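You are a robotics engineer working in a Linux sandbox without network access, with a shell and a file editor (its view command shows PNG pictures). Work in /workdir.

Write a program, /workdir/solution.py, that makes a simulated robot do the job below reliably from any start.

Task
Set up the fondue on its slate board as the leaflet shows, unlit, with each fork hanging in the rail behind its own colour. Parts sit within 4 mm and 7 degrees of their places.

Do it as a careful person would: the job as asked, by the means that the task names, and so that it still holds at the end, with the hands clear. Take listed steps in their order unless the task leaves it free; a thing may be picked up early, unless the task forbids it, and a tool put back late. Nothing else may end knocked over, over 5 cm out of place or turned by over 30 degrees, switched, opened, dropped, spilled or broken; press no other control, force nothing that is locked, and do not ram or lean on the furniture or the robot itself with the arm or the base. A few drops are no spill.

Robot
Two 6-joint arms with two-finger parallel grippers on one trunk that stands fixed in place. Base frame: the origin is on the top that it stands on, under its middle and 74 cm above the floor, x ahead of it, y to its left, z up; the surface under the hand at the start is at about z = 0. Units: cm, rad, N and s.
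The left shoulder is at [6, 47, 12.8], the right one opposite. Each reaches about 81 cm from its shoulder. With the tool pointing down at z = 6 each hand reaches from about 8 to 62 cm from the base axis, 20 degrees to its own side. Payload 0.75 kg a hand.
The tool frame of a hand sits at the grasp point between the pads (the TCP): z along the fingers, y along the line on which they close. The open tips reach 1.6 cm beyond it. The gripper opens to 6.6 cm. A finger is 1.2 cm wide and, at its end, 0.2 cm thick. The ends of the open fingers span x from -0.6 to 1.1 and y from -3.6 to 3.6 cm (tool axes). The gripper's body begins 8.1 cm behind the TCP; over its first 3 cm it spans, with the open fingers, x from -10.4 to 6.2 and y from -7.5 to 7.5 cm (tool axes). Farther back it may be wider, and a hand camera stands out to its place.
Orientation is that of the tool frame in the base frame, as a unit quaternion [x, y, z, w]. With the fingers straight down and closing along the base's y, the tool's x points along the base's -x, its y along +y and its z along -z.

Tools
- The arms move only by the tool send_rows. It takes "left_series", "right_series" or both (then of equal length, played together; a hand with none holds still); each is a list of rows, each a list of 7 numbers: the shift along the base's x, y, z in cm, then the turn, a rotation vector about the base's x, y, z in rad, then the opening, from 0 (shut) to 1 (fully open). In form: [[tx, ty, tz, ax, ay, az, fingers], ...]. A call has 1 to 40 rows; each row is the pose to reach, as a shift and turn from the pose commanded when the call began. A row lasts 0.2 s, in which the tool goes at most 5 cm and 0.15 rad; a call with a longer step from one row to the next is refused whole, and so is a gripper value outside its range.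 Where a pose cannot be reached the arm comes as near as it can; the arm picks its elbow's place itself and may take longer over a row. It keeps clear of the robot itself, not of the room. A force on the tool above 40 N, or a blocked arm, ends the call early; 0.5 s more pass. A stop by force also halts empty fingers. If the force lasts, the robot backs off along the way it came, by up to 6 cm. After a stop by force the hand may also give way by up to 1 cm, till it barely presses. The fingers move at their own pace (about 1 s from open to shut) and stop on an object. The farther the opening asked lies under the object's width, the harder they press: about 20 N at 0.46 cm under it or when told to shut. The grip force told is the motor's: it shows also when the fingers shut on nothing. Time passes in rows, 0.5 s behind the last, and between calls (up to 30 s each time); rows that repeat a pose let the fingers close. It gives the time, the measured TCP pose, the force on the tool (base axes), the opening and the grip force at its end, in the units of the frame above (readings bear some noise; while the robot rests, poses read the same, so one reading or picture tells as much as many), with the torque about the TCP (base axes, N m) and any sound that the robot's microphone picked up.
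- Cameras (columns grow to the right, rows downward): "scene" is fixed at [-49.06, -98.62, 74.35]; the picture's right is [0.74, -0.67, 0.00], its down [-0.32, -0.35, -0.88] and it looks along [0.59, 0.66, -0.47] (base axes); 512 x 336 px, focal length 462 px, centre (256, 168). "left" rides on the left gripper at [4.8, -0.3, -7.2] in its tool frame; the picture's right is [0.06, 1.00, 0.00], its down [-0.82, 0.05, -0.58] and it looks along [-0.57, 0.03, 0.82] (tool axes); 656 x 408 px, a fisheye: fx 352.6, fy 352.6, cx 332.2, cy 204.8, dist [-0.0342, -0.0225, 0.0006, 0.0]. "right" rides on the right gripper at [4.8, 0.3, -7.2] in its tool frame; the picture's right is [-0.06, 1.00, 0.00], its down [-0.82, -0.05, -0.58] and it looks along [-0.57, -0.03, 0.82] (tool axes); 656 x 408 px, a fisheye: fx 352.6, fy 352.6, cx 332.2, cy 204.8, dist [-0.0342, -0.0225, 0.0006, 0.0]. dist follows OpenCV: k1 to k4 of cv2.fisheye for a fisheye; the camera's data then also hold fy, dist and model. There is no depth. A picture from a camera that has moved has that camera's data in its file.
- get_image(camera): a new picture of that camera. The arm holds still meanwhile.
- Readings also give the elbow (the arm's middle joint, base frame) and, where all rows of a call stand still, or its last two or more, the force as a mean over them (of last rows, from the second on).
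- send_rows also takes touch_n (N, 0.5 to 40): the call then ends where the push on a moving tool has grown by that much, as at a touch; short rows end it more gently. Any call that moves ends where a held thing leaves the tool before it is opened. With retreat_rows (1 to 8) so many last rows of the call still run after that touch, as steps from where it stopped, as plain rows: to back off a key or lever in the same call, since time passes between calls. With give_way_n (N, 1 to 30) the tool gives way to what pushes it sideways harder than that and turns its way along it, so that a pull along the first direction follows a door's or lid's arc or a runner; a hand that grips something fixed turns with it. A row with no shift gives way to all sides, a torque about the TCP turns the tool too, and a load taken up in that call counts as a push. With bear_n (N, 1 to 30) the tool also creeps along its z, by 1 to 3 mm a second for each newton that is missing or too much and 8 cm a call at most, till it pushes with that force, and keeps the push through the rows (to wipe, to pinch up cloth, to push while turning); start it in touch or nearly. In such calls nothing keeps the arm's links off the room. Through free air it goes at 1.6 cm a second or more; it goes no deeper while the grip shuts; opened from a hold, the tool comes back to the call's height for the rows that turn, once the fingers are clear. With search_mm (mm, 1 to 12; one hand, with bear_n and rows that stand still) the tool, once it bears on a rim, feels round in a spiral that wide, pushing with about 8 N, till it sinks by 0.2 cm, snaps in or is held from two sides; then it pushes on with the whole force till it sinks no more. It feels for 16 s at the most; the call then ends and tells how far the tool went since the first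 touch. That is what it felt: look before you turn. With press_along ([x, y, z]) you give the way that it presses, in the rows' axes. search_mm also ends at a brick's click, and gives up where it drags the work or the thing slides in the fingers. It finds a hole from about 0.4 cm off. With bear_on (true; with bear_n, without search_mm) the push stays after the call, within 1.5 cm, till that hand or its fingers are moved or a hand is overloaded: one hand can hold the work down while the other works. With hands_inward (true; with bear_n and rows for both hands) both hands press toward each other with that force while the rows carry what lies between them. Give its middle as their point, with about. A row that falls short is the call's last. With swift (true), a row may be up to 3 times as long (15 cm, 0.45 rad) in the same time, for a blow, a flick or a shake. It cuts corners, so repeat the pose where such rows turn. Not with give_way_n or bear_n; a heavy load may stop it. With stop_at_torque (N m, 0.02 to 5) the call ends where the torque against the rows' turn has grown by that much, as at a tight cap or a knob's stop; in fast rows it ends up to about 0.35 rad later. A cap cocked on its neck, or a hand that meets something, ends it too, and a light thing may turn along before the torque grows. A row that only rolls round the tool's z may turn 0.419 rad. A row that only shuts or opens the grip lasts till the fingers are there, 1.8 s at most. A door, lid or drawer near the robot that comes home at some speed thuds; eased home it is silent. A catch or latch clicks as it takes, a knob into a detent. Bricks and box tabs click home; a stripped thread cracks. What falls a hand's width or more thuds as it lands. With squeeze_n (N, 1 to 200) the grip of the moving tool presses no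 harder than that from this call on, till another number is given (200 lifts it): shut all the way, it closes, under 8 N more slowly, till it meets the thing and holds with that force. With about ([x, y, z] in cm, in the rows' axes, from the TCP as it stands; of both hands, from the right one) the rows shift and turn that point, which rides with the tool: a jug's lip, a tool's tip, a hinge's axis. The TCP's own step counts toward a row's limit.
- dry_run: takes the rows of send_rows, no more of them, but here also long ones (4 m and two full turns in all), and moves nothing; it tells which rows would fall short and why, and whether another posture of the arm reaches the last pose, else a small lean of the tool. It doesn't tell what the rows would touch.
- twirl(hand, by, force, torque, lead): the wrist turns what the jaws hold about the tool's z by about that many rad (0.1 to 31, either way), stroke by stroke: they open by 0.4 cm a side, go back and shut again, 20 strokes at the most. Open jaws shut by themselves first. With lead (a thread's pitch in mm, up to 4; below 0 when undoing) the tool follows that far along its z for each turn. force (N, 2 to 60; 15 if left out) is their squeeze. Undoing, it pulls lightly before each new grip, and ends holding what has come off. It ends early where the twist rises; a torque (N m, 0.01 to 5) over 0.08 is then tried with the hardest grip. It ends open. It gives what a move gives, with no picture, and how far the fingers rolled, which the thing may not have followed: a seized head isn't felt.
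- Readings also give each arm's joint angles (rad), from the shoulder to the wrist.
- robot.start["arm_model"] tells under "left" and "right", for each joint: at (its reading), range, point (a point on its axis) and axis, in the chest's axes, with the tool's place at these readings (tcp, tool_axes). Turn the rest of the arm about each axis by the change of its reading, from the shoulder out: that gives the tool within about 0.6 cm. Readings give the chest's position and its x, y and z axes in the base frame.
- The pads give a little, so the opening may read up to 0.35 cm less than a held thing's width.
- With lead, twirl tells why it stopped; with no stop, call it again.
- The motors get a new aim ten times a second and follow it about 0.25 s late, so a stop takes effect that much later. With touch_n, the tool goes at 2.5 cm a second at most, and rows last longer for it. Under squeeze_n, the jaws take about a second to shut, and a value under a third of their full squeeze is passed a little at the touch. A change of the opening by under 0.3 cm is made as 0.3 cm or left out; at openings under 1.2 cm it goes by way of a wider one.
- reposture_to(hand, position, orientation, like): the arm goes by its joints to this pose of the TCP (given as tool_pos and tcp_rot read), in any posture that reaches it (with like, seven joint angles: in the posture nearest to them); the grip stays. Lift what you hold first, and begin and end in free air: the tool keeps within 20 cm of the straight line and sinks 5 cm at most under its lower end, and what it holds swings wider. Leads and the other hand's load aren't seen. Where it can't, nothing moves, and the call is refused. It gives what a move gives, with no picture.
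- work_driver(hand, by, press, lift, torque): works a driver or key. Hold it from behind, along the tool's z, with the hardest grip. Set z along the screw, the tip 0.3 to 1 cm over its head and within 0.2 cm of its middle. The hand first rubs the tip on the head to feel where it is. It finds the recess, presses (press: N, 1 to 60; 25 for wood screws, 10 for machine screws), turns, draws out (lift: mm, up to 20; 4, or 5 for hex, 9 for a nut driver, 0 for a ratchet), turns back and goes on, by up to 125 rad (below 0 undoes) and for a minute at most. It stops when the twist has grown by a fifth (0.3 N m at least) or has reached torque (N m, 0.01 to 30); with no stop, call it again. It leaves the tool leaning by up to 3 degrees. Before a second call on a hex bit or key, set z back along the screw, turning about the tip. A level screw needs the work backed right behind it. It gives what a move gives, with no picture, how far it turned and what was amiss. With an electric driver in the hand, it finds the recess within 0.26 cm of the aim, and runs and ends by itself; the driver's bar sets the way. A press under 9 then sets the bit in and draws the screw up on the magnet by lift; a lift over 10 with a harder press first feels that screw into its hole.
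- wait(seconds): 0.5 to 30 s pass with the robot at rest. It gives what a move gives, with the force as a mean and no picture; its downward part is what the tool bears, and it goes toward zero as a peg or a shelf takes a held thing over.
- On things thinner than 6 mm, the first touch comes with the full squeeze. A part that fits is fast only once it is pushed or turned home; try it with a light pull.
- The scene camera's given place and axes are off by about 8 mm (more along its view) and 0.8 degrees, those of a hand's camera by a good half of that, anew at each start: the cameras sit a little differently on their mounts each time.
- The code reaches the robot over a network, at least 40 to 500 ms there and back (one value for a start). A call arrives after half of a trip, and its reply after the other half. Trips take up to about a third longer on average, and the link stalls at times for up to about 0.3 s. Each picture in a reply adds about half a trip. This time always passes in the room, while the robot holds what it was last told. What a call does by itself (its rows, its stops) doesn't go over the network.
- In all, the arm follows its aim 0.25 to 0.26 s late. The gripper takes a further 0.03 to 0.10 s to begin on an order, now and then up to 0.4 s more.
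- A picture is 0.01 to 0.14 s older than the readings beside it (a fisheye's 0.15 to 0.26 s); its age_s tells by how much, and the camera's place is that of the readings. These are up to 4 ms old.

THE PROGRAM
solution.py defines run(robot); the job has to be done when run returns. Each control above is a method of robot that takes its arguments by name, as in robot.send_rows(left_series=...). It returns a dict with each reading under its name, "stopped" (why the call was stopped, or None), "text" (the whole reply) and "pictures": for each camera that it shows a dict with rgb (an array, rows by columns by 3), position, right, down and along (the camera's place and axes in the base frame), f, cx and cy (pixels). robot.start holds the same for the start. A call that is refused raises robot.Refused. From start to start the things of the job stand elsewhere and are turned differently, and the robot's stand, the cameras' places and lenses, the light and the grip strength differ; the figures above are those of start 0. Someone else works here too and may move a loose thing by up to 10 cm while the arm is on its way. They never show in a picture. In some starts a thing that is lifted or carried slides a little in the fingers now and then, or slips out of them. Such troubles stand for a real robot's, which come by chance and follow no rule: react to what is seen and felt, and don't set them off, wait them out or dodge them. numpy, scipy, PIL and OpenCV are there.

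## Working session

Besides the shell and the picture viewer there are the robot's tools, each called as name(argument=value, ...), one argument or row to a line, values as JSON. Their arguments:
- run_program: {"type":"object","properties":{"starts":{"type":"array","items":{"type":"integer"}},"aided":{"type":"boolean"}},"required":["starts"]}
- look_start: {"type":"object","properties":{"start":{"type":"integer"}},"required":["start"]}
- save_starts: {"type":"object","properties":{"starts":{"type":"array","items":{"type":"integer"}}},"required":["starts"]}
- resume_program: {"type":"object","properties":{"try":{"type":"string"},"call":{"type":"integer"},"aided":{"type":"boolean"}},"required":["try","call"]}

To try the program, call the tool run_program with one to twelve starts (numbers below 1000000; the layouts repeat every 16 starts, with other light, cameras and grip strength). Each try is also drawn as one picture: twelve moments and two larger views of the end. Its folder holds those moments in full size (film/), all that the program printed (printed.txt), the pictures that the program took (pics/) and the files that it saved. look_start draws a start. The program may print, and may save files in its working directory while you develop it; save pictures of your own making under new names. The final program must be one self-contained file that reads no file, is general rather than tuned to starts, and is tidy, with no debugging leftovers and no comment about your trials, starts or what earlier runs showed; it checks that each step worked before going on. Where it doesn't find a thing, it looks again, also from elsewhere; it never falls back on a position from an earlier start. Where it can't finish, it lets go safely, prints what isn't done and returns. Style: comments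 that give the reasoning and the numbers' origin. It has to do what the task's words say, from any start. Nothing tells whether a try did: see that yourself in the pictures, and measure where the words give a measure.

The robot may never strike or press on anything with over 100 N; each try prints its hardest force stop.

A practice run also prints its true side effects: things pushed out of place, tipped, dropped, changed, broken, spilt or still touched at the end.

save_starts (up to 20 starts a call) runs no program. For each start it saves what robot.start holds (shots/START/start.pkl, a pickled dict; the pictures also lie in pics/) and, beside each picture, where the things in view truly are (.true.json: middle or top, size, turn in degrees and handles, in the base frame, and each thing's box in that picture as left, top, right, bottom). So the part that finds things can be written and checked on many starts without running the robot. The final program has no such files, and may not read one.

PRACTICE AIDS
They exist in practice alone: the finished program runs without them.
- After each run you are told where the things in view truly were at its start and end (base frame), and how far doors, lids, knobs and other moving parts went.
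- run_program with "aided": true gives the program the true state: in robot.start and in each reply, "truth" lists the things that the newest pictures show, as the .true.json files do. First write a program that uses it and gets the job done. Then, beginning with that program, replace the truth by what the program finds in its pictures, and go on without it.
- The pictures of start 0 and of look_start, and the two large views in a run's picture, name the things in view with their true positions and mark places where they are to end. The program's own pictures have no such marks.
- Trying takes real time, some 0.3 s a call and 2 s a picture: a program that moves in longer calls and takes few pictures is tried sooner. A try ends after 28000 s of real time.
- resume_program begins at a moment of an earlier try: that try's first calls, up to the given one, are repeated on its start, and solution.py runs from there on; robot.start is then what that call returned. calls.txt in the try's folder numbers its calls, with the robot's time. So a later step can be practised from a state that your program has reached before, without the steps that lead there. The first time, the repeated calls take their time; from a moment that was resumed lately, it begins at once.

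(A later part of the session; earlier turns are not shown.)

```bash
cd /workdir && sed -n 1,480p solution.py
```

```text
"""Set up the fondue on its slate board, in the order that the leaflet shows.

The leaflet's steps: the six forks into the rail, the burner holder into the ring, the fuel tin
into the holder, the flame regulator onto the tin (handle to the front), the stand into the three
sockets, the pot onto the stand (lugs along the rail), the splash guard onto the pot.

The seats leave about 1 mm of play, while the arms' readings are off by degrees. So the program
first calibrates both arms on the board, then finds every part by fitting its outline to pictures,
measures it once more in the hand, and steers it home in small steps against the joints' friction.

Units are cm and rad. A pose is a 4 x 4 matrix. "World" is the base frame with the table at z = 0.
"""
import collections
import copy
import itertools

import cv2
import numpy as np
from scipy.optimize import least_squares
from scipy.spatial.transform import Rotation

PI = np.pi
UP = np.array([0.0, 0.0, 1.0])
CHANCE = np.random.default_rng(0)


class Trouble(Exception):
    """A step did not work; the caller looks again and tries anew."""


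# ---------------------------------------------------------------------------------------------
# Poses
# ---------------------------------------------------------------------------------------------

def unit(v):
    v = np.asarray(v, float)
    return v / (np.linalg.norm(v, axis=-1, keepdims=True) + 1e-12)


def dot(a, b):
    return np.einsum("...i,...i", a, b)


def wrap(angle, period=2 * PI):
    return (angle + period / 2) % period - period / 2


def shift(x=0.0, y=0.0, z=0.0):
    """A pure translation; arrays give a stack of poses."""
    pose = np.zeros(np.broadcast(x, y, z).shape + (4, 4)) + np.eye(4)
    pose[..., 0, 3], pose[..., 1, 3], pose[..., 2, 3] = x, y, z
    return pose


def turn(axis, angle):
    """A turn about the axis "x", "y" or "z"; an array of angles gives a stack of poses."""
    i, j = {"x": (1, 2), "y": (2, 0), "z": (0, 1)}[axis]
    pose = np.zeros(np.shape(angle) + (4, 4)) + np.eye(4)
    pose[..., i, i] = pose[..., j, j] = np.cos(angle)
    pose[..., j, i] = np.sin(angle)
    pose[..., i, j] = -np.sin(angle)
    return pose


def to_pose(step):
    """The pose of a rotation vector and a shift (six numbers, or a stack of them)."""
    step = np.array(step, float)
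    pose = shift(step[..., 3], step[..., 4], step[..., 5])
    pose[..., :3, :3] = Rotation.from_rotvec(step[..., :3]).as_matrix()
    return pose


def to_step(pose):
    return np.concatenate([Rotation.from_matrix(pose[..., :3, :3]).as_rotvec(), pose[..., :3, 3]], -1)


def inv(pose):
    return np.linalg.inv(pose)


def apply(pose, points):
    """Points (n x 3) carried by a pose, or by each of a stack of poses."""
    return np.asarray(points, float) @ np.swapaxes(pose[..., :3, :3], -1, -2) + pose[..., None, :3, 3]


def point(pose, p):
    return pose[..., :3, :3] @ np.asarray(p, float) + pose[..., :3, 3]


def heading(pose):
    return np.arctan2(pose[..., 1, 0], pose[..., 0, 0])


def lean(pose):
    return np.arccos(np.clip(pose[..., 2, 2], -1, 1))


def swivelled(pose, angle):
    """A pose turned about the vertical through its origin."""
    return shift(*pose[:3, 3]) @ turn("z", angle) @ shift(*-pose[:3, 3]) @ pose


def grid(*axes):
    return np.stack(np.meshgrid(*axes, indexing="ij"), -1).reshape(-1, len(axes))


def span(half, step):
    """Evenly spaced values from -half to half that include 0."""
    n = int(half / step + 0.5)
    return np.arange(-n, n + 1) * step


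def aimed(azimuth, tilt):
    """A tool that points down, leaning by tilt toward azimuth; it closes across that direction
    and has its camera on the rear (lower) side."""
    return turn("z", azimuth) @ turn("y", PI - np.asarray(tilt))


# ---------------------------------------------------------------------------------------------
# Kinematics. The lengths are those between the joint axes of robot.start["arm_model"].
# ---------------------------------------------------------------------------------------------

UPPER_ARM, FOREARM, HAND = 30.585, 30.0, 19.97
ELBOW_CRANK = 0.196  # the elbow sits this far ahead of the shoulder's reading

# The model's ranges less a reserve for fine corrections. The elbow is also kept 0.35 rad from
# straight and the wrist 0.2 rad, where small steps of the tool would ask for large ones of a joint.
JOINT_LOW = np.array([-2.9, -1.7, ELBOW_CRANK + 0.35, -2.9, 0.2, -2.9])
JOINT_HIGH = np.array([2.9, 1.16, 3.0, 2.9, 2.1, 2.9])


class Chain:
    """One arm's joints. The left arm mirrors the right in the sense of its three rolling joints."""

    def __init__(self, shoulder, sense, zero):
        self.shoulder, self.sense, self.zero = shoulder, sense, zero

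    def frames(self, q):
        """Poses at the elbow, the wrist and the TCP, for one set of readings or a stack."""
        q = np.moveaxis(q + self.zero, -1, 0)
        elbow = (shift(*self.shoulder) @ turn("z", self.sense * q[0]) @ turn("y", q[1] + ELBOW_CRANK)
                 @ shift(z=UPPER_ARM))
        wrist = elbow @ turn("y", q[2] - ELBOW_CRANK) @ shift(z=FOREARM)
        tool = (wrist @ turn("z", self.sense * q[3]) @ turn("y", q[4]) @ turn("z", self.sense * q[5])
                @ shift(z=HAND))
        return elbow, wrist, tool

    def tool(self, q):
        return self.frames(q)[2]

    def joints(self, pose):
        """The readings that give a pose, elbow up; out of reach the elbow comes out straight."""
        x, y, z = np.moveaxis(point(pose, (0, 0, -HAND)) - self.shoulder, -1, 0)
        pan = np.arctan2(y, x)
        cos = np.clip((x * x + y * y + z * z - UPPER_ARM ** 2 - FOREARM ** 2) / (2 * UPPER_ARM * FOREARM), -1, 1)
        bend = np.arccos(cos)
        lift = np.arctan2(np.hypot(x, y), z) - np.arctan2(FOREARM * np.sin(bend), UPPER_ARM + FOREARM * cos)
        m = turn("y", -lift - bend) @ turn("z", -pan) @ pose
        q = [self.sense * pan, lift - ELBOW_CRANK, bend + ELBOW_CRANK,
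             self.sense * np.arctan2(m[..., 1, 2], m[..., 0, 2]), lean(m),
             self.sense * np.arctan2(m[..., 2, 1], -m[..., 2, 0])]
        return np.stack(q, -1) - self.zero


def joint_room(q):
    """How far the tightest joint is from its limit; below 0 the posture is out of bounds."""
    return np.minimum(q - JOINT_LOW, JOINT_HIGH - q).min(-1)


def effort(a, b):
    """About how far the hand moves between two postures: each joint's turn times its usual lever."""
    return np.linalg.norm((a - b) * (50, 50, 40, 20, 20, 12), axis=-1)


# ---------------------------------------------------------------------------------------------
# Solids, for keeping clear. Moving things are sets of balls: rows of x, y, z, radius.
# ---------------------------------------------------------------------------------------------

class Solid:
    """A box between two corners, or (with inner and outer radius) a tube about the z axis."""

    def __init__(self, low, high, radii=None, pose=np.eye(4)):
        self.low, self.high, self.radii, self.pose = np.array(low, float), np.array(high, float), radii, pose

    def at(self, pose):
        return Solid(self.low, self.high, self.radii, pose @ self.pose)

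    def distance(self, points):
        p = (points - self.pose[:3, 3]) @ self.pose[:3, :3]
        out = np.maximum(self.low - p, p - self.high)
        if self.radii:
            r = np.hypot(p[..., 0], p[..., 1])
            out = np.stack([np.maximum(self.radii[0] - r, r - self.radii[1]), out[..., 2]], -1)
        return np.linalg.norm(np.maximum(out, 0), axis=-1) + np.minimum(out.max(-1), 0)


def tube(outer, bottom, top, inner=-99.0, x=0.0, y=0.0):
    return Solid((0, 0, bottom), (0, 0, top), (inner, outer), shift(x, y))


def carry(pose, balls):
    centres = apply(pose, balls[:, :3])
    return np.concatenate([centres, np.broadcast_to(balls[:, 3:], centres.shape[:-1] + (1,))], -1)


def as_balls(points):
    return np.concatenate([points, np.zeros_like(points[..., :1])], -1)


def ring_of_balls(radius, z, size, count=12):
    a = np.arange(count) * 2 * PI / count
    return np.c_[radius * np.cos(a), radius * np.sin(a), np.full(count, z), np.full(count, size)]


def ring_of_points(radius, z, count=12):
    return ring_of_balls(radius, z, 0.0, count)[:, :3]


def gap(balls, solids):
    """The least distance between a set of balls (or each set of a stack) and the solids."""
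    least = np.full(balls.shape[:-2], 99.0)
    for solid in solids:
        least = np.minimum(least, (solid.distance(balls[..., :3]) - balls[..., 3]).min(-1))
    return least


def gap_between(balls, others):
    apart = np.linalg.norm(balls[..., :, None, :3] - others[..., None, :, :3], axis=-1)
    return (apart - balls[..., :, None, 3] - others[..., None, :, 3]).min((-1, -2))


# ---------------------------------------------------------------------------------------------
# Pictures, and fitting outlines to them
#
# An outline is an array with one row per sample: its place (3), its direction (3), the contrast
# expected across it (3) and a weight. Seen from the eye, the thing lies to the left of the
# direction. A contrast is a difference of log colours, inside less outside, so exposure and
# colour cast drop out; all zeros stand for "any edge", as on steel, which mirrors the room.
# ---------------------------------------------------------------------------------------------

BLACK_LEVEL = 12.0  # added before taking logs, so that grain in the dark does not count as edges
LENS_RIM = 350      # px from the centre; beyond it the fisheye's corners are black
WORK_AREA = ((-9, 85), (-75, 75))  # x and y of the table as far as the arms reach
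CELL = 0.25                        # of the pictures that are laid flat on it


class View:
    """A hand camera's picture, with the pose that it was taken from."""

    def __init__(self, picture, arm):
        self.rgb, self.fields = picture["rgb"].astype(np.float32), {}
        self.focal = np.array([picture["f"], picture["fy"]])
        self.centre = np.array([picture["cx"], picture["cy"]])
        self.dist = picture["dist"]
        self.arm, self.q, self.opening = arm, arm.q, arm.opening
        self.other_arm = np.vstack([arm.other.balls(arm.other.q, loaded=False), arm.other.upper_balls(arm.other.q)])
        self.place(arm.camera(self.q))

    def place(self, pose):
        """Set the camera's pose, and note for each pixel how far it sees before a hand is in the way."""
        self.pose, self.eye = pose, pose[:3, 3]
        self.free = np.zeros(self.rgb.shape[:2], np.float32)
        cv2.circle(self.free, tuple(int(c) for c in self.centre), LENS_RIM, 999.0, -1)
        balls = carry(inv(pose), self.other_arm)
        ranges = np.linalg.norm(balls[:, :3], axis=1)
        for i in np.argsort(-ranges):
            if balls[i, 2] > 0:
                u, v = self.lens(balls[i, :3])
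                cv2.circle(self.free, (int(u), int(v)), int(self.focal[0] * balls[i, 3] / ranges[i]), ranges[i], -1)
        for side in (1, -1):
            corners = apply(inv(self.arm.mount), (FINGER_HULL + (0, self.opening / 2, 0)) * (1, side, 1))
            between = np.linspace(corners[:, None], corners[None], 5).reshape(-1, 3)
            hull = cv2.convexHull(self.lens(between).astype(np.int32))
            cv2.fillPoly(self.free, [hull], 0.0)
            cv2.polylines(self.free, [hull], True, 0.0, 9)

    def of_tool(self, rgb):
        """The same camera in the tool's frame, with its own fingers in sight."""
        view = copy.copy(self)
        view.rgb, view.fields = rgb, {}
        view.place(self.arm.mount)
        view.free[:] = 999.0
        return view

    def bulge(self, angle):
        a = angle * angle
        return 1 + a * (self.dist[0] + a * (self.dist[1] + a * (self.dist[2] + a * self.dist[3])))

    def lens(self, p):
        """Pixels of points in the camera's frame (OpenCV's fisheye model)."""
        r = np.hypot(p[..., 0], p[..., 1]) + 1e-12
        angle = np.minimum(np.arctan2(r, p[..., 2]), 1.5)
        return self.centre + self.focal * p[..., :2] * (angle * self.bulge(angle) / r)[..., None]

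    def pixels(self, points):
        return self.lens((points - self.eye) @ self.pose[:3, :3])

    def sees(self, points, pixels=None, border=3):
        pixels = self.pixels(points) if pixels is None else pixels
        limit = np.array(self.free.shape[::-1]) - 1 - border
        u, v = np.moveaxis(np.clip(pixels, 0, limit).astype(int), -1, 0)
        inside = ((pixels > border) & (pixels < limit)).all(-1)
        return inside & (self.free[v, u] > np.linalg.norm(points - self.eye, axis=-1))

    def colours(self, points):
        """Log colours at a two-dimensional array of points, and which of them are in sight."""
        pixels = self.pixels(points).astype(np.float32)
        rgb = cv2.remap(self.rgb, pixels[..., 0], pixels[..., 1], cv2.INTER_LINEAR, borderMode=cv2.BORDER_REPLICATE)
        return np.log(rgb + BLACK_LEVEL), self.sees(points, pixels)

    def slopes(self, blur):
        if blur not in self.fields:
            self.fields[blur] = slopes(np.log(self.rgb + BLACK_LEVEL), blur)
        return self.fields[blur]

    def grain(self):
        """How the edges near each pixel run, as a complex number: twice their angle, and their strength (0 to 1)."""
        slope = np.moveaxis(self.slopes(1.0), -2, -1) @ np.complex64((1j, -1))
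        grain = (slope ** 2).sum(-1) / ((abs(slope) ** 2).sum(-1) + 0.2 ** 2)
        return cv2.GaussianBlur(grain.real, (0, 0), 2) + 1j * cv2.GaussianBlur(grain.imag, (0, 0), 2)

    def trace(self, outline, pose):
        """An outline's pixels, outward normals and visibility, at a pose or a stack of poses."""
        points = apply(pose, outline[:, :3])
        pixels = self.pixels(points)
        along = unit(self.pixels(apply(pose, outline[:, :3] + 0.01 * outline[:, 3:6])) - pixels)
        return pixels, along[..., ::-1] * (-1, 1), self.sees(points, pixels)

    def edges_near(self, pixels, normals, contrast, reach):
        """The four best edges along each normal: their offsets (px) and strengths (0 to 1)."""
        steps = span(reach + 2, 0.5)
        profile = 0
        for aside in (-0.8, 0.0, 0.8):
            at = pixels[:, None] + normals[:, None] * steps[:, None] + aside * normals[:, None, ::-1] * (1, -1)
            at = at.astype(np.float32)
            profile = profile + cv2.remap(self.rgb, at[..., 0], at[..., 1], cv2.INTER_LINEAR,
                                          borderMode=cv2.BORDER_REPLICATE) / 3
        profile = cv2.GaussianBlur(profile, (5, 1), 0.9)
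        # Dividing by the local level works like a log, but does not pull the edge to its dark side.
        drop = (profile[:, :-4] - profile[:, 4:]) / (cv2.blur(profile, (21, 1))[:, 2:-2] + BLACK_LEVEL)
        reply = edge_reply(drop, contrast[:, None])
        a, b, c = reply[:, :-2], reply[:, 1:-1], reply[:, 2:]
        peaks = np.where((b > a) & (b >= c), b, 0)
        offsets = steps[3:-3] + 0.5 * np.clip((a - c) / (2 * (a - 2 * b + c) - 1e-9), -0.5, 0.5)
        best = np.argsort(-peaks, 1)[:, :4]
        peaks = np.take_along_axis(peaks, best, 1)
        return np.take_along_axis(offsets, best, 1), peaks ** 2 / (peaks ** 2 + 1)


def edge_reply(drop, contrast):
    """How well a drop of log colour matches the expected contrast; 1 is a faint but sure edge."""
    size = np.linalg.norm(contrast, axis=-1).astype(drop.dtype)
    tint_only = (size > 0) & (abs(contrast.sum(-1)) < 1e-6)  # then brightness, which the background sets, counts little
    drop = drop - (tint_only * dot(drop, np.full(3, 0.28, drop.dtype)))[..., None]
    whole = np.sqrt(dot(drop, drop)) + 1e-6
    matching = np.maximum(dot(drop, unit(contrast).astype(drop.dtype)), 0) ** 2 / whole
    return np.where(size > 0, matching / np.clip(0.3 * size, 0.05, 0.35), whole / 0.25)


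def slopes(log_colours, blur):
    """Both gradients of a picture, scaled so that a sharp step gives its own height."""
    soft = cv2.GaussianBlur(log_colours, (0, 0), blur)
    return np.stack([cv2.Sobel(soft, -1, 1, 0), cv2.Sobel(soft, -1, 0, 1)], -2) * np.float32(2.5 * blur / 8)


def scores(shape, poses, views, blur=2.0):
    """How well the outline lies on the pictures' edges (0 to 1), for each of a stack of poses.
    The poses must be so much alike that the same edges face the eye."""
    score = np.zeros(len(poses))
    for view in views:
        outline = shape(point(inv(poses[len(poses) // 2]), view.eye))
        outline = outline[::1 + len(outline) // 130]
        field = view.slopes(blur)
        for i in range(0, len(poses), 1000):
            pixels, normals, seen = view.trace(outline, poses[i:i + 1000])
            u, v = np.moveaxis((pixels * seen[..., None] + 0.5).astype(int), -1, 0)
            reply = edge_reply(-(field[v, u] * normals[..., None]).sum(-2), outline[:, 6:9])
            score[i:i + 1000] += np.where(seen, np.tanh(reply / 2), 0.25) @ outline[:, 9] / (outline[:, 9].sum() + 1)
    return score / len(views)


def best_of(shape, poses, views, blur=2.0):
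    return poses[np.argmax(scores(shape, poses, views, blur))]


def best_turn(shape, pose, views, half):
    """The best turn of a pose about its own axis. Each is judged alone, as other edges face the eye."""
    return max(pose @ turn("z", span(half, 0.05)), key=lambda turned: scores(shape, turned[None], views)[0])


def flat_slopes(views, level):
    """The pictures laid flat at one height and blended, as gradients over the work area.
    Near and steep views count most; edges at other heights do not line up, and fade."""
    xs, ys = (np.arange(*limits, CELL) for limits in WORK_AREA)
    field, total = np.zeros((len(xs), len(ys), 2, 3), np.float32), np.zeros((len(xs), len(ys)), np.float32)
    for view in views:
        height = view.eye[2] - level
        rows, columns = (np.flatnonzero(abs(axis - c) < 1.6 * height) for axis, c in zip((xs, ys), view.eye))
        if min(len(rows), len(columns)) > 8:
            points = grid(xs[rows], ys[columns], [level]).reshape(len(rows), len(columns), 3)
            colours, seen = view.colours(points)
            merit = (30 * height / ((points - view.eye) ** 2).sum(-1)) ** 3
            weight = cv2.erode(seen.astype(np.uint8), np.ones((5, 5))) * merit
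            field[np.ix_(rows, columns)] += slopes(colours, 1.0) * weight[..., None, None]
            total[np.ix_(rows, columns)] += weight
    window = np.ix_(total.any(1), total.any(0))
    return xs[total.any(1)], ys[total.any(0)], (field / (total + 1e-12)[..., None, None])[window], total[window] > 0


def spot(shape, lying, level, headings, flat, count=3):
    """Likely poses of a shape anywhere on the table, given how it lies (its pose at the origin).
    Its edges at that level are slid over the flat picture in every heading."""
    xs, ys, field, seen = flat
    if not seen.any():
        return []
    outline = shape(point(inv(lying), (0.01, 0.01, 500)))
    places, along = apply(lying, outline[:, :3]), outline[:, 3:6] @ lying[:3, :3].T
    chosen = np.flatnonzero((abs(places[:, 2] - level) < 0.65) & (abs(along[:, 2]) < 0.5) & outline[:, 6:9].any(1))
    chosen = chosen[::1 + len(chosen) // 80]
    pad, replies = int(np.hypot(*places[chosen, :2].T).max() / CELL) + 2, {}
    energy = (field ** 2).sum((-1, -2)) + np.float32(1e-6)
    best, best_heading = np.zeros(seen.shape, np.float32), np.zeros(seen.shape)
    for angle in headings:
        total = np.zeros_like(best)
        for i, (u, v, _) in zip(chosen, np.rint(apply(turn("z", angle), places[chosen]) / CELL).astype(int) + pad):
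            way = int(np.rint((angle + np.arctan2(along[i, 1], along[i, 0])) * 8 / PI)) % 16 * PI / 8
            key = (way, *outline[i, 6:9])
            if key not in replies:
                drop = field[..., 0, :] * np.float32(np.cos(way)) - field[..., 1, :] * np.float32(np.sin(way))
                reply = np.tanh(edge_reply(drop, outline[i, 6:9]) / 2) * dot(drop, drop) / energy  # if it runs this way
                replies[key] = np.pad(np.where(seen, reply, 0.1).astype(np.float32), pad)
            total += replies[key][u:u + len(xs), v:v + len(ys)]
        best_heading[total > best] = angle
        best = np.maximum(best, total)
    peaks = np.argwhere((best == cv2.dilate(best, np.ones((13, 13)))) & (best > 0.15 * len(chosen)))
    peaks = sorted(map(tuple, peaks), key=lambda p: -best[p])[:count]
    return [shift(xs[i], ys[j]) @ turn("z", best_heading[i, j]) @ lying for i, j in peaks]


def spot_rim(views, radius, place, solids, count):
    """Likely poses of a circular edge that lies anyhow within 9 cm of a place. Each free cell of space is
    rated as a piece of edge in each direction, and the circle is slid through the ratings in every attitude."""
    cell = 0.35
    axes = (*(c + span(9 + radius, cell) for c in place[:2]), np.arange(-radius, 16 + radius, cell))
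    size, pad = np.array([len(axis) for axis in axes]), int(round(radius / cell))
    cells = grid(*axes)
    free = np.concatenate([gap(as_balls(some)[:, None], solids) > 0.2 for some in np.array_split(cells, 20)])
    sights, ratings, found = [], {}, []
    for view in views:
        pixels = view.pixels(cells[free])
        seen = view.sees(cells[free], pixels)
        u, v = (pixels * seen[:, None] + 0.5).astype(int).T
        moves = [(view.pixels(cells[free] + axis / 10) - pixels) @ (1, 1j) for axis in np.eye(3)]
        sights.append((seen * view.grain()[v, u], np.array(moves, np.complex64)))

    def rating(way):
        if way not in ratings:
            ratings[way] = np.zeros(len(cells), np.float32)
            for grain, moves in sights:
                along = (np.float32(way) @ moves) ** 2
                ratings[way][free] += np.maximum((grain * along.conj()).real, 0) / (abs(along) + 1e-6)
        return ratings[way].reshape(size)

    step = 0.55 / radius
    for tilt in np.arange(0, PI / 2 + step / 2, step):
        for attitude in turn("z", np.arange(0, 2 * PI, step / (np.sin(tilt) + 1e-6))) @ turn("x", tilt):
            total = np.zeros(size - 2 * pad, np.float32)
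            for sample in attitude @ turn("z", np.arange(32) * PI / 16):
                way, corner = np.rint(2.2 * sample[:3, 1]), np.rint(sample[:3, 0] * radius / cell).astype(int) + pad
                total += rating(max(tuple(way), tuple(-way)))[tuple(map(slice, corner, corner + total.shape))]
            middle = [axis[i + pad] for axis, i in zip(axes, np.unravel_index(total.argmax(), total.shape))]
            found.append((total.max(), shift(*middle) @ attitude))
    poses = []
    for _, pose in sorted(found, key=lambda rated: -rated[0]):
        if all(np.linalg.norm((pose - other)[:3, 2:] * (radius, 1)) > 1.2 for other in poses) and len(poses) < count:
            poses.append(pose)
    return poses


class Fit:
```

```bash
cd /workdir && sed -n 481,960p solution.py
```

```text
    """Fits a shape's pose to pictures, starting from a guess.

    The doubt gives the guess's standard deviations: three turns and three shifts in the world's
    axes. Every sample weighs the edges near it by their distance, ever more strictly, so hidden
    stretches and stray edges drop out. Results: pose, count (samples in sight), match (the share
    of them that lie on an edge) and information (the inverse covariance that the pictures give).
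    """

    STAGES = ((8, 4.0, 2.0), (5, 2.0, 1.0), (4, 1.0, 0.7))  # reach, first and last tolerance (px)
    DISCORD = 1.0  # px by which each of several pictures may be off against the others

    def __init__(self, shape, guess, views, doubt):
        self.pose, self.count, self.match, self.information = guess, 0, 0.0, np.zeros((6, 6))
        scaled = np.kron(np.eye(2), guess[:3, :3]) / np.array(doubt)[:, None]
        prior = np.eye(6 + 2 * len(views)) / (self.DISCORD if len(views) > 1 else 1e-3) ** 2
        prior[:6, :6] = scaled.T @ scaled
        step = np.zeros(len(prior))  # of the pose, and each picture's offset
        for reach, first, last in self.STAGES:
            rows = [row for row in (self.measure(shape, views, i, reach) for i in range(len(views))) if row]
            if not rows:
                self.count, self.match = 0, 0.0
                return
            slope, offsets, strength, weight = (np.concatenate(column) for column in zip(*rows))
            pull = prior[:, :6] @ to_step(inv(guess) @ self.pose)
            for tolerance in np.geomspace(first, last, 8):
                share = strength * np.exp(-0.5 * ((offsets - (slope @ step)[:, None]) / tolerance) ** 2)
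                share /= share.sum(1, keepdims=True) + 0.15
                trust = weight / (4 * tolerance ** 2)  # neighbouring samples err alike; about four count as one
                information = (slope.T * share.sum(1) * trust) @ slope
                step = np.linalg.solve(information + prior, slope.T @ ((share * offsets).sum(1) * trust) - pull)
            self.pose, self.information = self.pose @ to_pose(step[:6]), information[:6, :6]
            self.count, self.match = len(share), np.average(share.sum(1) > 0.4, weights=weight)
            step[:6] = 0

    def measure(self, shape, views, index, reach):
        """For each sample in one picture: how it moves with the unknowns, and the edges near it."""
        view = views[index]
        outline = shape(point(inv(self.pose), view.eye))
        pixels, normals, seen = view.trace(outline, self.pose)
        if seen.sum() < 4:
            return None
        outline, pixels, normals = outline[seen], pixels[seen], normals[seen]
        nudged = view.pixels(apply(self.pose @ to_pose(np.eye(6) * 1e-5), outline[:, :3]))
        slope = np.c_[dot(nudged - pixels, normals).T / 1e-5, np.kron(np.eye(len(views))[index], normals)]
        offsets, strength = view.edges_near(pixels, normals, outline[:, 6:9], reach)
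        # Nearer than 18 cm a pixel is finer than the shapes are true (0.5 mm), so it counts for less.
        scale = np.minimum(np.linalg.norm(apply(self.pose, outline[:, :3]) - view.eye, axis=1, keepdims=True) / 18, 1)
        return slope * scale, offsets * scale, strength, outline[:, 9]


# ---------------------------------------------------------------------------------------------
# The shapes. Sizes and colours are measured from calibrated close-up pictures of the set.
# A shape is a function that gives the outline seen from an eye (a point in the thing's frame).
# ---------------------------------------------------------------------------------------------

PAINT = {name: np.log(np.array(rgb) + BLACK_LEVEL) for name, rgb in dict(
    table=(112, 134, 124), slate=(72, 78, 98), black=(12, 13, 17), wood=(215, 185, 140),
    steel=(175, 178, 185), gel=(135, 225, 255), red=(205, 60, 65), yellow=(230, 205, 70),
    green=(65, 160, 85), blue=(55, 105, 210), white=(235, 238, 245), purple=(140, 70, 200)).items()}
ANY = np.zeros(3)
DARK = -np.ones(3)


def against(inside, outside):
    return PAINT[inside] - PAINT[outside]


def tint(log_colour):
    return log_colour - log_colour.mean(-1, keepdims=True)


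def hue(log_colour):
    """A tint with its strength levelled, since gloss and shade change a paint's saturation most."""
    return tint(log_colour) / (np.linalg.norm(tint(log_colour), axis=-1, keepdims=True) + 0.15)


def line(a, b, count, contrast, weight=1.0):
    a, b = np.array(a, float), np.array(b, float)
    places = a + (b - a) * (np.arange(count)[:, None] + 0.5) / count
    return np.hstack([places, np.tile([*unit(b - a), *contrast, weight], (count, 1))])


def arc(radius, z, count, contrast, x=0.0, y=0.0, start=0.0, end=2 * PI, weight=1.0):
    a = start + (end - start) * (np.arange(count) + 0.5) / count
    rows = np.tile([x, y, z, 0.0, 0.0, 0.0, *contrast, weight], (count, 1))
    rows[:, [0, 1, 3, 4]] += np.stack([radius * np.cos(a), radius * np.sin(a), -np.sin(a), np.cos(a)], 1)
    return rows


def grazing(eye, radius, x=0.0, y=0.0):
    """The two bearings at which sight lines graze an upright cylinder."""
    toward = np.arctan2(eye[1] - y, eye[0] - x)
    half = np.arccos(min(radius / (np.hypot(eye[0] - x, eye[1] - y) + 1e-9), 1.0))
    return toward - half, toward + half


def drum_ends(eye, radius, bottom, top, count, contrast, x=0.0, y=0.0):
    """An upright cylinder's ends: the far edge of one that faces the eye, else the near edge.
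    Seen from below, an arc runs backward, which swaps its inside and outside."""
    a, b = grazing(eye, radius, x, y)
    near, pieces = int(round(count * (b - a) / (2 * PI))), []
    for z, faces in ((bottom, eye[2] < bottom), (top, eye[2] > top)):
        samples, start, end = (count - near, b, a + 2 * PI) if faces else (near, a, b)
        pieces.append(arc(radius, z, samples, np.sign(eye[2] - z) * contrast, x, y, start, end))
    return np.vstack(pieces)


def drum_sides(eye, radius, bottom, top, count, contrast, x=0.0, y=0.0):
    a, b = grazing(eye, radius, x, y)
    left, right = ((x + radius * np.cos(c), y + radius * np.sin(c)) for c in (a, b))
    return np.vstack([line((*right, bottom), (*right, top), count, contrast, b - a > 1),
                      line((*left, top), (*left, bottom), count, contrast, b - a > 1)])


def crossing(outline, eye, z, x=0.0, y=0.0):
    """How far from (x, y) each sample's sight line passes through the height z."""
    p = outline[:, :3]
    p = p + (eye - p) * ((z - p[:, 2]) / (eye[2] - p[:, 2] + 1e-9))[:, None]
    return np.hypot(p[:, 0] - x, p[:, 1] - y)


def bore(eye, radius, bottom, top, count, contrast, x=0.0, y=0.0):
    """The edge of what shows through a round opening."""
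    upper, lower = (arc(radius, z, count, contrast, x, y) for z in (top, bottom))
    return np.vstack([upper[crossing(upper, eye, bottom, x, y) < radius],
                      lower[crossing(lower, eye, top, x, y) < radius]])


def block(eye, low, high, contrast, spacing=0.35, rounding=0.1, weight=1.0):
    """A box's silhouette: the edges between a face that shows and one that does not."""
    middle, half = np.add(low, high) / 2, np.subtract(high, low) / 2 - rounding
    pieces = [np.zeros((0, 10))]
    faces = [(normal, (eye - middle) @ normal > abs(half @ normal)) for normal in np.vstack([np.eye(3), -np.eye(3)])]
    for (front, shows), (side, side_shows) in itertools.product(faces, faces):
        if shows and not side_shows and front @ side == 0:
            along, centre = np.cross(front, side), middle + (front + side) * half
            centre = centre + rounding * unit(np.cross(along, eye - centre))
            count = max(2, int(2 * abs(half @ along) / spacing))
            pieces.append(line(centre - along * half, centre + along * half, count, contrast, weight))
    return np.vstack(pieces)


def behind_box(outline, eye, low, high):
    p = outline[:, :3]
    a, b = ((np.array(corner) - p) / (eye - p + 1e-9) for corner in (low, high))
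    return np.maximum(np.minimum(a, b).max(1), 0) < np.minimum(np.maximum(a, b).min(1), 1)


def join(pieces):
    outline = np.vstack(pieces)
    return outline[outline[:, 9] > 0]


# One finger, in the tool's frame, with y counted from its gripping face.
FINGER_EDGE = np.array([(-1.13, 0.21, -2.03), (-0.14, 0.0, 1.56), (0.92, -0.02, 1.5), (1.53, 1.28, -1.47)])
FINGER_HULL = np.array([(0.92, 0, 1.5), (-0.14, 0, 1.56), (-2.1, 0.4, -5.5), (-2.2, 0.5, -8), (2.8, 1.3, -5),
                        (2.9, 1, -7), (2.3, 4.2, -4.7), (2.3, 4.2, -8), (-2, 4, -8)])


def fingers_shape(opening):
    pieces = []
    for side in (1, -1):
        corners = ((FINGER_EDGE + (0, opening / 2, 0)) * (1, side, 1))[::-side]
        pieces += [line(a, b, n, DARK) for a, b, n in zip(corners, corners[1:], (14, 6, 14))]
    return lambda eye: join(pieces)


# The board's frame: its middle on the table, x along the rail, y toward the rail.
SLATE_TOP = 1.4
BURNER_Y = -2.2
RAIL_FRONT, RAIL_BACK, RAIL_END, RAIL_UNDERSIDE, RAIL_TOP = 6.28, 9.73, 13.85, 11.37, 12.6
HOLE_Y = 8.4
COLOURS = ("red", "yellow", "green", "blue", "white", "purple")  # the rail's marks along x
HOLE_X = dict(zip(COLOURS, np.arange(-10.0, 11.0, 4.0)))
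LEGS = [(5.2 * np.cos(a), 5.2 * np.sin(a)) for a in np.radians([90, 210, 330])]  # and their sockets


def board_shape(eye):
    """The slate's top edges, the burner's ring, the three sockets, the rail's posts and the rail."""
    pieces = []
    corners = np.array([(-14.5, -10), (14.5, -10), (14.5, 10), (-14.5, 10)])
    for a, b in zip(corners, np.roll(corners, -1, 0)):
        out = unit((b - a)[::-1] * (1, -1))
        facing = (eye[:2] - a) @ out
        if facing < 0:  # the far edges are rounded off by 0.6 mm
            a, b = a - 0.06 * out, b - 0.06 * out
            pieces.append(line((*a, SLATE_TOP), (*b, SLATE_TOP), 24, against("slate", "table")))
        elif facing > 0.25 * eye[2]:
            pieces.append(line((*a, SLATE_TOP), (*b, SLATE_TOP), 24, 0.5 * against("slate", "black")))
    iron = against("black", "slate")
    pieces += [drum_ends(eye, 3.42, SLATE_TOP, 1.87, 32, iron, y=BURNER_Y),
               bore(eye, 2.99, SLATE_TOP, 1.87, 32, -iron, y=BURNER_Y)]
    pieces += [drum_ends(eye, 0.82, SLATE_TOP, 2.49, 12, iron, x, y + BURNER_Y) for x, y in LEGS]
    pieces += [drum_sides(eye, 0.44, 2.0, 11.0, 10, iron, x, 8.0) for x in (-12.8, 12.8)]
    below = join(pieces)
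    return join([below[~behind_box(below, eye, (-14.2, 6.0, 11.2), (14.2, 10.0, 12.8))], rail_shape(eye)])


def rail_shape(eye):
    """The wooden bar with its six holes, and the colour marks that wrap round its front edge."""
    front, back, end, top = RAIL_FRONT, RAIL_BACK, RAIL_END, RAIL_TOP
    toward = unit(eye - (0, front, top))
    from_above, from_front = toward[2] > 0.15, toward[1] < -0.2
    wood = against("wood", "table")
    pieces = [line((end, back, top), (-end, back, top), 24, wood, from_above and eye[1] < back),
              line((end, front, top), (end, back, top), 4, wood, from_above and eye[0] < end),
              line((-end, back, top), (-end, front, top), 4, wood, from_above and eye[0] > -end)]
    for colour, x in HOLE_X.items():
        mark, a, b, rear = against(colour, "wood"), x + 1.09, x - 1.09, front + 1.215
        pieces += [arc(0.39, top, 8, against("black", "wood"), x, HOLE_Y, weight=from_above),
                   line((a, front, top), (a, rear, top), 3, mark, from_above),
                   line((a, rear, top), (b, rear, top), 4, mark, from_above),
                   line((b, rear, top), (b, front, top), 3, mark, from_above),
                   line((a, front, RAIL_UNDERSIDE), (a, front, top), 2, mark, from_front),
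                   line((b, front, top), (b, front, RAIL_UNDERSIDE), 2, mark, from_front)]
    z = RAIL_UNDERSIDE if eye[1] < front else top
    pieces += [line((x - 0.8, front, z), (x + 0.8, front, z), 3, (0.5, 0.1, -0.25)) for x in span(12, 4)]
    return join(pieces)


BOARD_SOLIDS = [Solid((-14.5, -10, 0), (14.5, 10, SLATE_TOP)),
                Solid((-RAIL_END, RAIL_FRONT, RAIL_UNDERSIDE), (RAIL_END, RAIL_BACK, RAIL_TOP)),
                tube(0.45, 0, 12, x=-12.8, y=8.0), tube(0.45, 0, 12, x=12.8, y=8.0),
                *(tube(0.8, 0, 2.5, x=x, y=y + BURNER_Y) for x, y in LEGS)]


# The parts. A part's frame has its origin in the middle of its foot, and z up its axis.

def holder_shape(eye):
    """A steel cup. From afar its thin rim blurs, and only its grey on the table's green tells it."""
    rim = ANY if eye[2] < 100 else tint(against("steel", "table"))
    return join([arc(2.95, 2.19, 64, rim), arc(2.66, 2.07, 48, ANY), drum_sides(eye, 2.95, 0.3, 2.0, 5, ANY)])


def tin_body_shape(eye):
    blue = 0.6 * tint(PAINT["blue"])
    return join([drum_ends(eye, 2.56, 0.1, 3.15, 40, blue), drum_sides(eye, 2.58, 0.3, 3.0, 8, blue)])


def tin_shape(eye):
    """A blue tin, open, with pale gel in it."""
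    return join([arc(2.21, 3.2, 64, against("gel", "blue"), weight=eye[2] > 4), tin_body_shape(eye)])


def regulator_shape(eye):
    """A cap with a flame hole and twelve air holes; its handle points along x."""
    vents = [arc(0.18, 1.25, 4, DARK, 2.1 * np.cos(a), 2.1 * np.sin(a), weight=0.5) for a in np.arange(12) * PI / 6]
    return join([arc(2.95, 1.25, 48, ANY, start=0.2, end=2 * PI - 0.2), arc(1.22, 1.24, 28, DARK), *vents,
                 line((3.1, -0.42, 1.25), (4.9, -0.42, 1.25), 4, ANY),
                 line((4.9, 0.42, 1.25), (3.1, 0.42, 1.25), 4, ANY),
                 block(eye, (5.05, -0.62, 0.6), (8.25, 0.62, 1.7), tint(against("wood", "table")), 0.25, 0.2)])


def stand_shape(eye):
    """A black ring on three legs."""
    legs = join([drum_sides(eye, 0.4, 0.3, 6.0, 14, DARK, x, y) for x, y in LEGS]
                + [arc(0.35, 0.05, 3, DARK, x, y, *grazing(eye, 0.4, x, y)) for x, y in LEGS])
    lower, upper = crossing(legs, eye, 6.25), crossing(legs, eye, 7.0)
    hidden = (np.maximum(lower, upper) > 4.1) & (np.minimum(lower, upper) < 6.0) & (eye[2] > 6.6)
    opening = bore(eye, 4.2, 6.25, 6.9, 56, -DARK * np.sign(eye[2] - 6.6))
    return join([drum_ends(eye, 5.89, 6.25, 7.0, 72, DARK), opening, legs[~hidden]])


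def pot_shape(eye):
    """Red outside and pale inside; its lugs point along x. From close by, gloss pales its outer edges."""
    red = 0.6 * tint(PAINT["red"])
    outer = ANY if eye[2] < 100 else red
    lugs = join([block(eye, (a, -1.72, 5.2), (b, 1.72, 6.2), outer, 0.25, 0.25) for a, b in ((5.9, 8.8), (-8.8, -5.9))])
    lugs = lugs[(abs(lugs[:, 0]) > 6.5) & (crossing(lugs, eye, 7.1) > 6.4)]
    return join([arc(6.09, 7.1, 80, -red), drum_ends(eye, 6.36, 1.9, 7.1, 56, outer),
                 drum_sides(eye, 6.36, 2.2, 5.0, 8, outer), lugs])


def guard_shape(eye):
    """A flat ring with a collar standing on its inner edge."""
    rim = arc(6.6, 1.0, 80, ANY)
    mouth = arc(3.56, 2.2, 56, DARK)
    mouth[crossing(mouth, eye, 0.7) > 3.8, 6:9] = ANY  # there the collar's bright inside shows
    return join([rim[crossing(rim, eye, 2.2) > 4.0], mouth])


FORK_TIP, HANDLE_END = -9.9, 7.0  # a fork's origin is its handle's foot; its two tines spread along x


def shaft_shape(eye):
    """A fork's steel: ferrule, shaft and tines."""
    across = unit(np.cross(UP, eye))
    tines = 0.06 * across + (0.26 * np.sign(across[0]), 0, 0)
    return join([drum_sides(eye, 0.37, -0.95, -0.3, 2, ANY), drum_sides(eye, 0.15, -7.2, -1.7, 14, ANY),
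                 line(tines - 9.7 * UP, tines - 8.0 * UP, 6, ANY), line(-tines - 8.0 * UP, -tines - 9.7 * UP, 6, ANY)])


def fork_shape(paint):
    return lambda eye: join([block(eye, (-0.6, -0.6, 0), (0.6, 0.6, HANDLE_END), paint, 0.25), shaft_shape(eye)])


def rest_shape(eye):
    return block(eye, (-12.2, -6.2, 0), (12.2, 6.2, 0.6), tint(against("wood", "table")), 0.7)


LEAFLET_FACE = shift(z=0.5) @ turn("x", PI / 3)  # from the middle of its lower edge, leaning back along y


def leaflet_shape(eye):
    """The sheet's edges, and those of the dark plan view that is printed on it."""
    pieces = []
    for corners, counts, contrast in (([(-21, 25), (-21, 0), (21, 0), (21, 25)], (16, 48, 16), (0.6, 0.45, 0.55)),
                                      ([(5.2, 7), (5.2, 1.4), (15, 1.4), (15, 7)], (8, 10, 8), DARK)):
        corners = apply(LEAFLET_FACE, np.c_[corners, np.zeros(4)])
        pieces += [line(a, b, n, contrast) for a, b, n in zip(corners, corners[1:], counts)]
    return join(pieces)


# ---------------------------------------------------------------------------------------------
# The things: how each is known, how it is gripped, and where it belongs
# ---------------------------------------------------------------------------------------------

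PINCH = np.array([0.39, 0.0, 1.0])  # in the tool's frame: the middle of the fingertips' last square centimetre
TIP_HALF = 0.53                     # from there to the tips' end and sides
BEARINGS = np.arange(24) * PI / 12  # from which a hand may come at a part


class Thing:
    """Level is the height of its top edges, period the turn after which it looks the same (0 if
    it is round), and patches are a paint's name with points on its top that show this paint."""

    def __init__(self, name, shape, solids, level=0.0, period=2 * PI, patches=None, least_credit=0.5):
        self.name, self.shape, self.solids = name, shape, solids
        self.level, self.period, self.patches, self.least_credit = level, period, patches, least_credit
        self.headings = np.arange(0, period, 0.08) if period else [0.0]
        self.lyings, self.niches = [np.eye(4)], []  # how it may lie anywhere, and its special places on the board
        self.pose, self.lost, self.fallen = None, True, False  # once lost, the pose is where it was last
        self.handled, self.vain_searches = False, 0

    @property
    def given_up(self):
        return self.vain_searches == 3

    def shape_at(self, pose):
        return self.shape

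    def level_at(self, pose):
        return point(pose, self.level * UP)[2]

    def patches_from(self, eye):
        return self.patches


class Part(Thing):
    """A thing to be put on the board. Its seat is its pose there, and depth how far it sinks into
    that seat. Grips are tool poses in its frame, each with a cost; width is what they close on."""

    keep_level = True
    heavy = False
    nose = np.eye(4)  # the end that enters the seat first
    landmark = None   # what it is aimed by instead of the board, where that is hidden
    elevation = 0.75  # from which it is best seen over its seat
    on_side = None    # how it lies half way through being righted, as no wrist turns it over in one move
    grip_step = 1     # the grips may be turned to every so many of the BEARINGS

    def __init__(self, name, shape, solids, balls, seat, depth, grips, width, opening, **looks):
        super().__init__(name, shape, solids, **looks)
        self.balls, self.seat, self.depth = np.vstack(balls), seat, depth
        (self.grips, self.grip_costs), self.width, self.opening = grips, width, opening
        self.niches = [seat]
        self.heading_doubt = 0.08 if self.period else 1e-4
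        self.alike = np.arange(0, len(BEARINGS), max(1, round(self.period / BEARINGS[1])))  # turns that change nothing
        self.failures = []  # the arm of each move that has failed with it


def round_grips(radius, lowest, sense=1):
    """Grips that close along a radius, on a wall or (radius 0) on the whole part, with the tips
    reaching down to a given height. The hand leans (in that sense) only as far as it must to reach."""
    side, tilt = grid(np.unique([-radius, radius]), np.radians(np.arange(0, 55, 6))).T
    height = lowest + TIP_HALF * (np.cos(tilt) + np.sin(tilt))
    return shift(0, side, height) @ aimed(0.0, sense * tilt) @ shift(*-PINCH), 2 * tilt ** 2


def two_way_grips(radius, lowest, overturned, lowest_overturned):
    """The same, and those for a part that lies upside down."""
    (above, costs), (below, _) = round_grips(radius, lowest), round_grips(radius, lowest_overturned, -1)
    return np.vstack([above, inv(overturned) @ below]), np.tile(costs, 2)


def fork_grips():
    """Grips on two faces of the square handle: best at right angles to it and low, near the fork's middle,
    with the tips 2 mm past it. Off the bare table it has to be taken less deep."""
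    height, tilt, deep = grid((2.6, 4.0, 5.6), np.radians(np.arange(0, 125, 10)), (0.3, -0.1)).T
    return (shift(z=height) @ aimed(0.0, tilt) @ shift(*-PINCH) @ shift(z=deep),
            0.7 * abs(tilt - PI / 2) + 0.15 * height + 2.0 * ((deep < 0) | (tilt > 1.8)))


HANGING = {colour: shift(x, HOLE_Y, RAIL_TOP + 0.2) for colour, x in HOLE_X.items()}  # the ferrule stands 2 mm proud


class Fork(Part):
    """It is known by its handle's colour, and hangs by that handle with its tines through the rail."""

    keep_level = False
    nose = shift(z=FORK_TIP)
    elevation = 0.55
    grip_step = len(BEARINGS) // 4

    def __init__(self, colour):
        paint = (0.6, 0.7, 1.0) if colour == "white" else 0.5 * tint(PAINT[colour])
        self.colour = colour
        heights = np.linspace(FORK_TIP + 0.4, HANDLE_END - 0.5, 12)
        super().__init__(colour + " fork", fork_shape(paint),
                         solids=[Solid((-0.6, -0.6, 0), (0.6, 0.6, HANDLE_END)), tube(0.3, FORK_TIP, 0)],
                         balls=[(0, 0, z, 0.7 if z > 0 else 0.4) for z in heights],
                         seat=HANGING[colour], depth=-FORK_TIP - 0.2, grips=fork_grips(), width=1.2, opening=3.0,
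                         period=PI, patches=(colour, [(0, 0, z) for z in (1, 2, 3, 4, 5, 6)]), least_credit=0.52)
        self.heading_doubt = 1e-4  # the pads square the handle better than pictures can tell
        self.headings, self.niches = np.arange(0, 2 * PI, 0.08), list(HANGING.values())
        self.lyings = [shift(z=z) @ turn("x", PI / 2) for z in (0.6, 1.8)]  # on the table, or on the rest or the slate

    def shape_at(self, pose):
        """Off the table, a white handle may show darker or lighter than the room behind it."""
        return fork_shape(ANY) if self.colour == "white" and pose[2, 3] > 5 else self.shape


def burner(z, angle=0.0):
    return shift(0, BURNER_Y, z) @ turn("z", angle)


class Tin(Part):
    """If it falls, it may land on its side or on its top."""

    on_side = shift(z=2.56) @ turn("x", PI / 2) @ shift(z=-1.6)

    def __init__(self):
        overturned = shift(z=3.2) @ turn("y", PI)
        super().__init__("fuel tin", tin_shape, solids=[tube(2.6, 0, 3.2)], balls=[ring_of_balls(1.2, 1.6, 1.7, 6)],
                         seat=burner(1.8), depth=1.8, grips=two_way_grips(0, 2.1, overturned, 1.3),
                         width=5.1, opening=6.6, level=3.2, period=0, patches=("gel", ring_of_points(1.2, 3.2)))
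        self.headings = np.arange(0, PI, 0.08)
        self.lyings += [shift(z=z) @ turn("z", a) @ self.on_side for z in (0, SLATE_TOP) for a in (0, PI)]
        self.lyings.append(overturned)

    def shape_at(self, pose):
        """Unless it faces up, the gel is too much in the shade to show an edge."""
        return self.shape if lean(pose) < 1 else tin_body_shape

    def level_at(self, pose):
        return max(pose[2, 3], super().level_at(pose))

    def patches_from(self, eye):
        """Its ends differ only in colour, and that shows only from 12 degrees off their plane."""
        facing = unit(eye - 1.6 * UP)[2]
        if abs(facing) < 0.28:
            return None
        return self.patches if facing > 0 else ("blue", ring_of_points(1.2, 0.0))


class Stand(Part):
    """Being top-heavy, it tends to land on its ring if it falls. On its side it lies on the ring and two feet."""

    on_side = shift(z=3.65) @ turn("x", 1.25)

    def __init__(self):
        overturned = shift(z=7.0) @ turn("y", PI)
        super().__init__("pot stand", stand_shape,
                         solids=[tube(5.9, 6.25, 7.0, 4.2), *(tube(0.4, 0, 6.3, x=x, y=y) for x, y in LEGS)],
                         balls=[ring_of_balls(5.05, 6.6, 0.9, 16),
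                                [(x, y, z, 0.5) for x, y in LEGS for z in (0.5, 2.5, 4.5)]],
                         seat=burner(SLATE_TOP), depth=1.1, grips=two_way_grips(5.05, 5.6, overturned, 0.1),
                         width=1.7, opening=3.8, level=6.8, period=2 * PI / 3)
        self.lyings.append(overturned)


def the_parts():
    """The parts in the leaflet's order."""
    holder = Part("burner holder", holder_shape,
                  solids=[tube(2.95, 0, 2.2, 2.65)], balls=[ring_of_balls(1.9, 1.1, 1.2, 8)],
                  seat=burner(SLATE_TOP), depth=0.5, grips=round_grips(0, 0.7), width=5.9, opening=6.6,
                  level=2.15, period=0, least_credit=0.72)
    regulator = Part("flame regulator", regulator_shape,
                     solids=[tube(2.95, 0, 1.25), Solid((2.9, -0.62, 0.6), (8.25, 0.62, 1.7))],
                     balls=[ring_of_balls(2.3, 0.6, 0.75), [(x, 0, 1.1, 0.75) for x in (4, 5.8, 7.6)]],
                     seat=burner(4.1, -PI / 2), depth=0.9, grips=round_grips(0, 0.25), width=5.9, opening=6.6,
```

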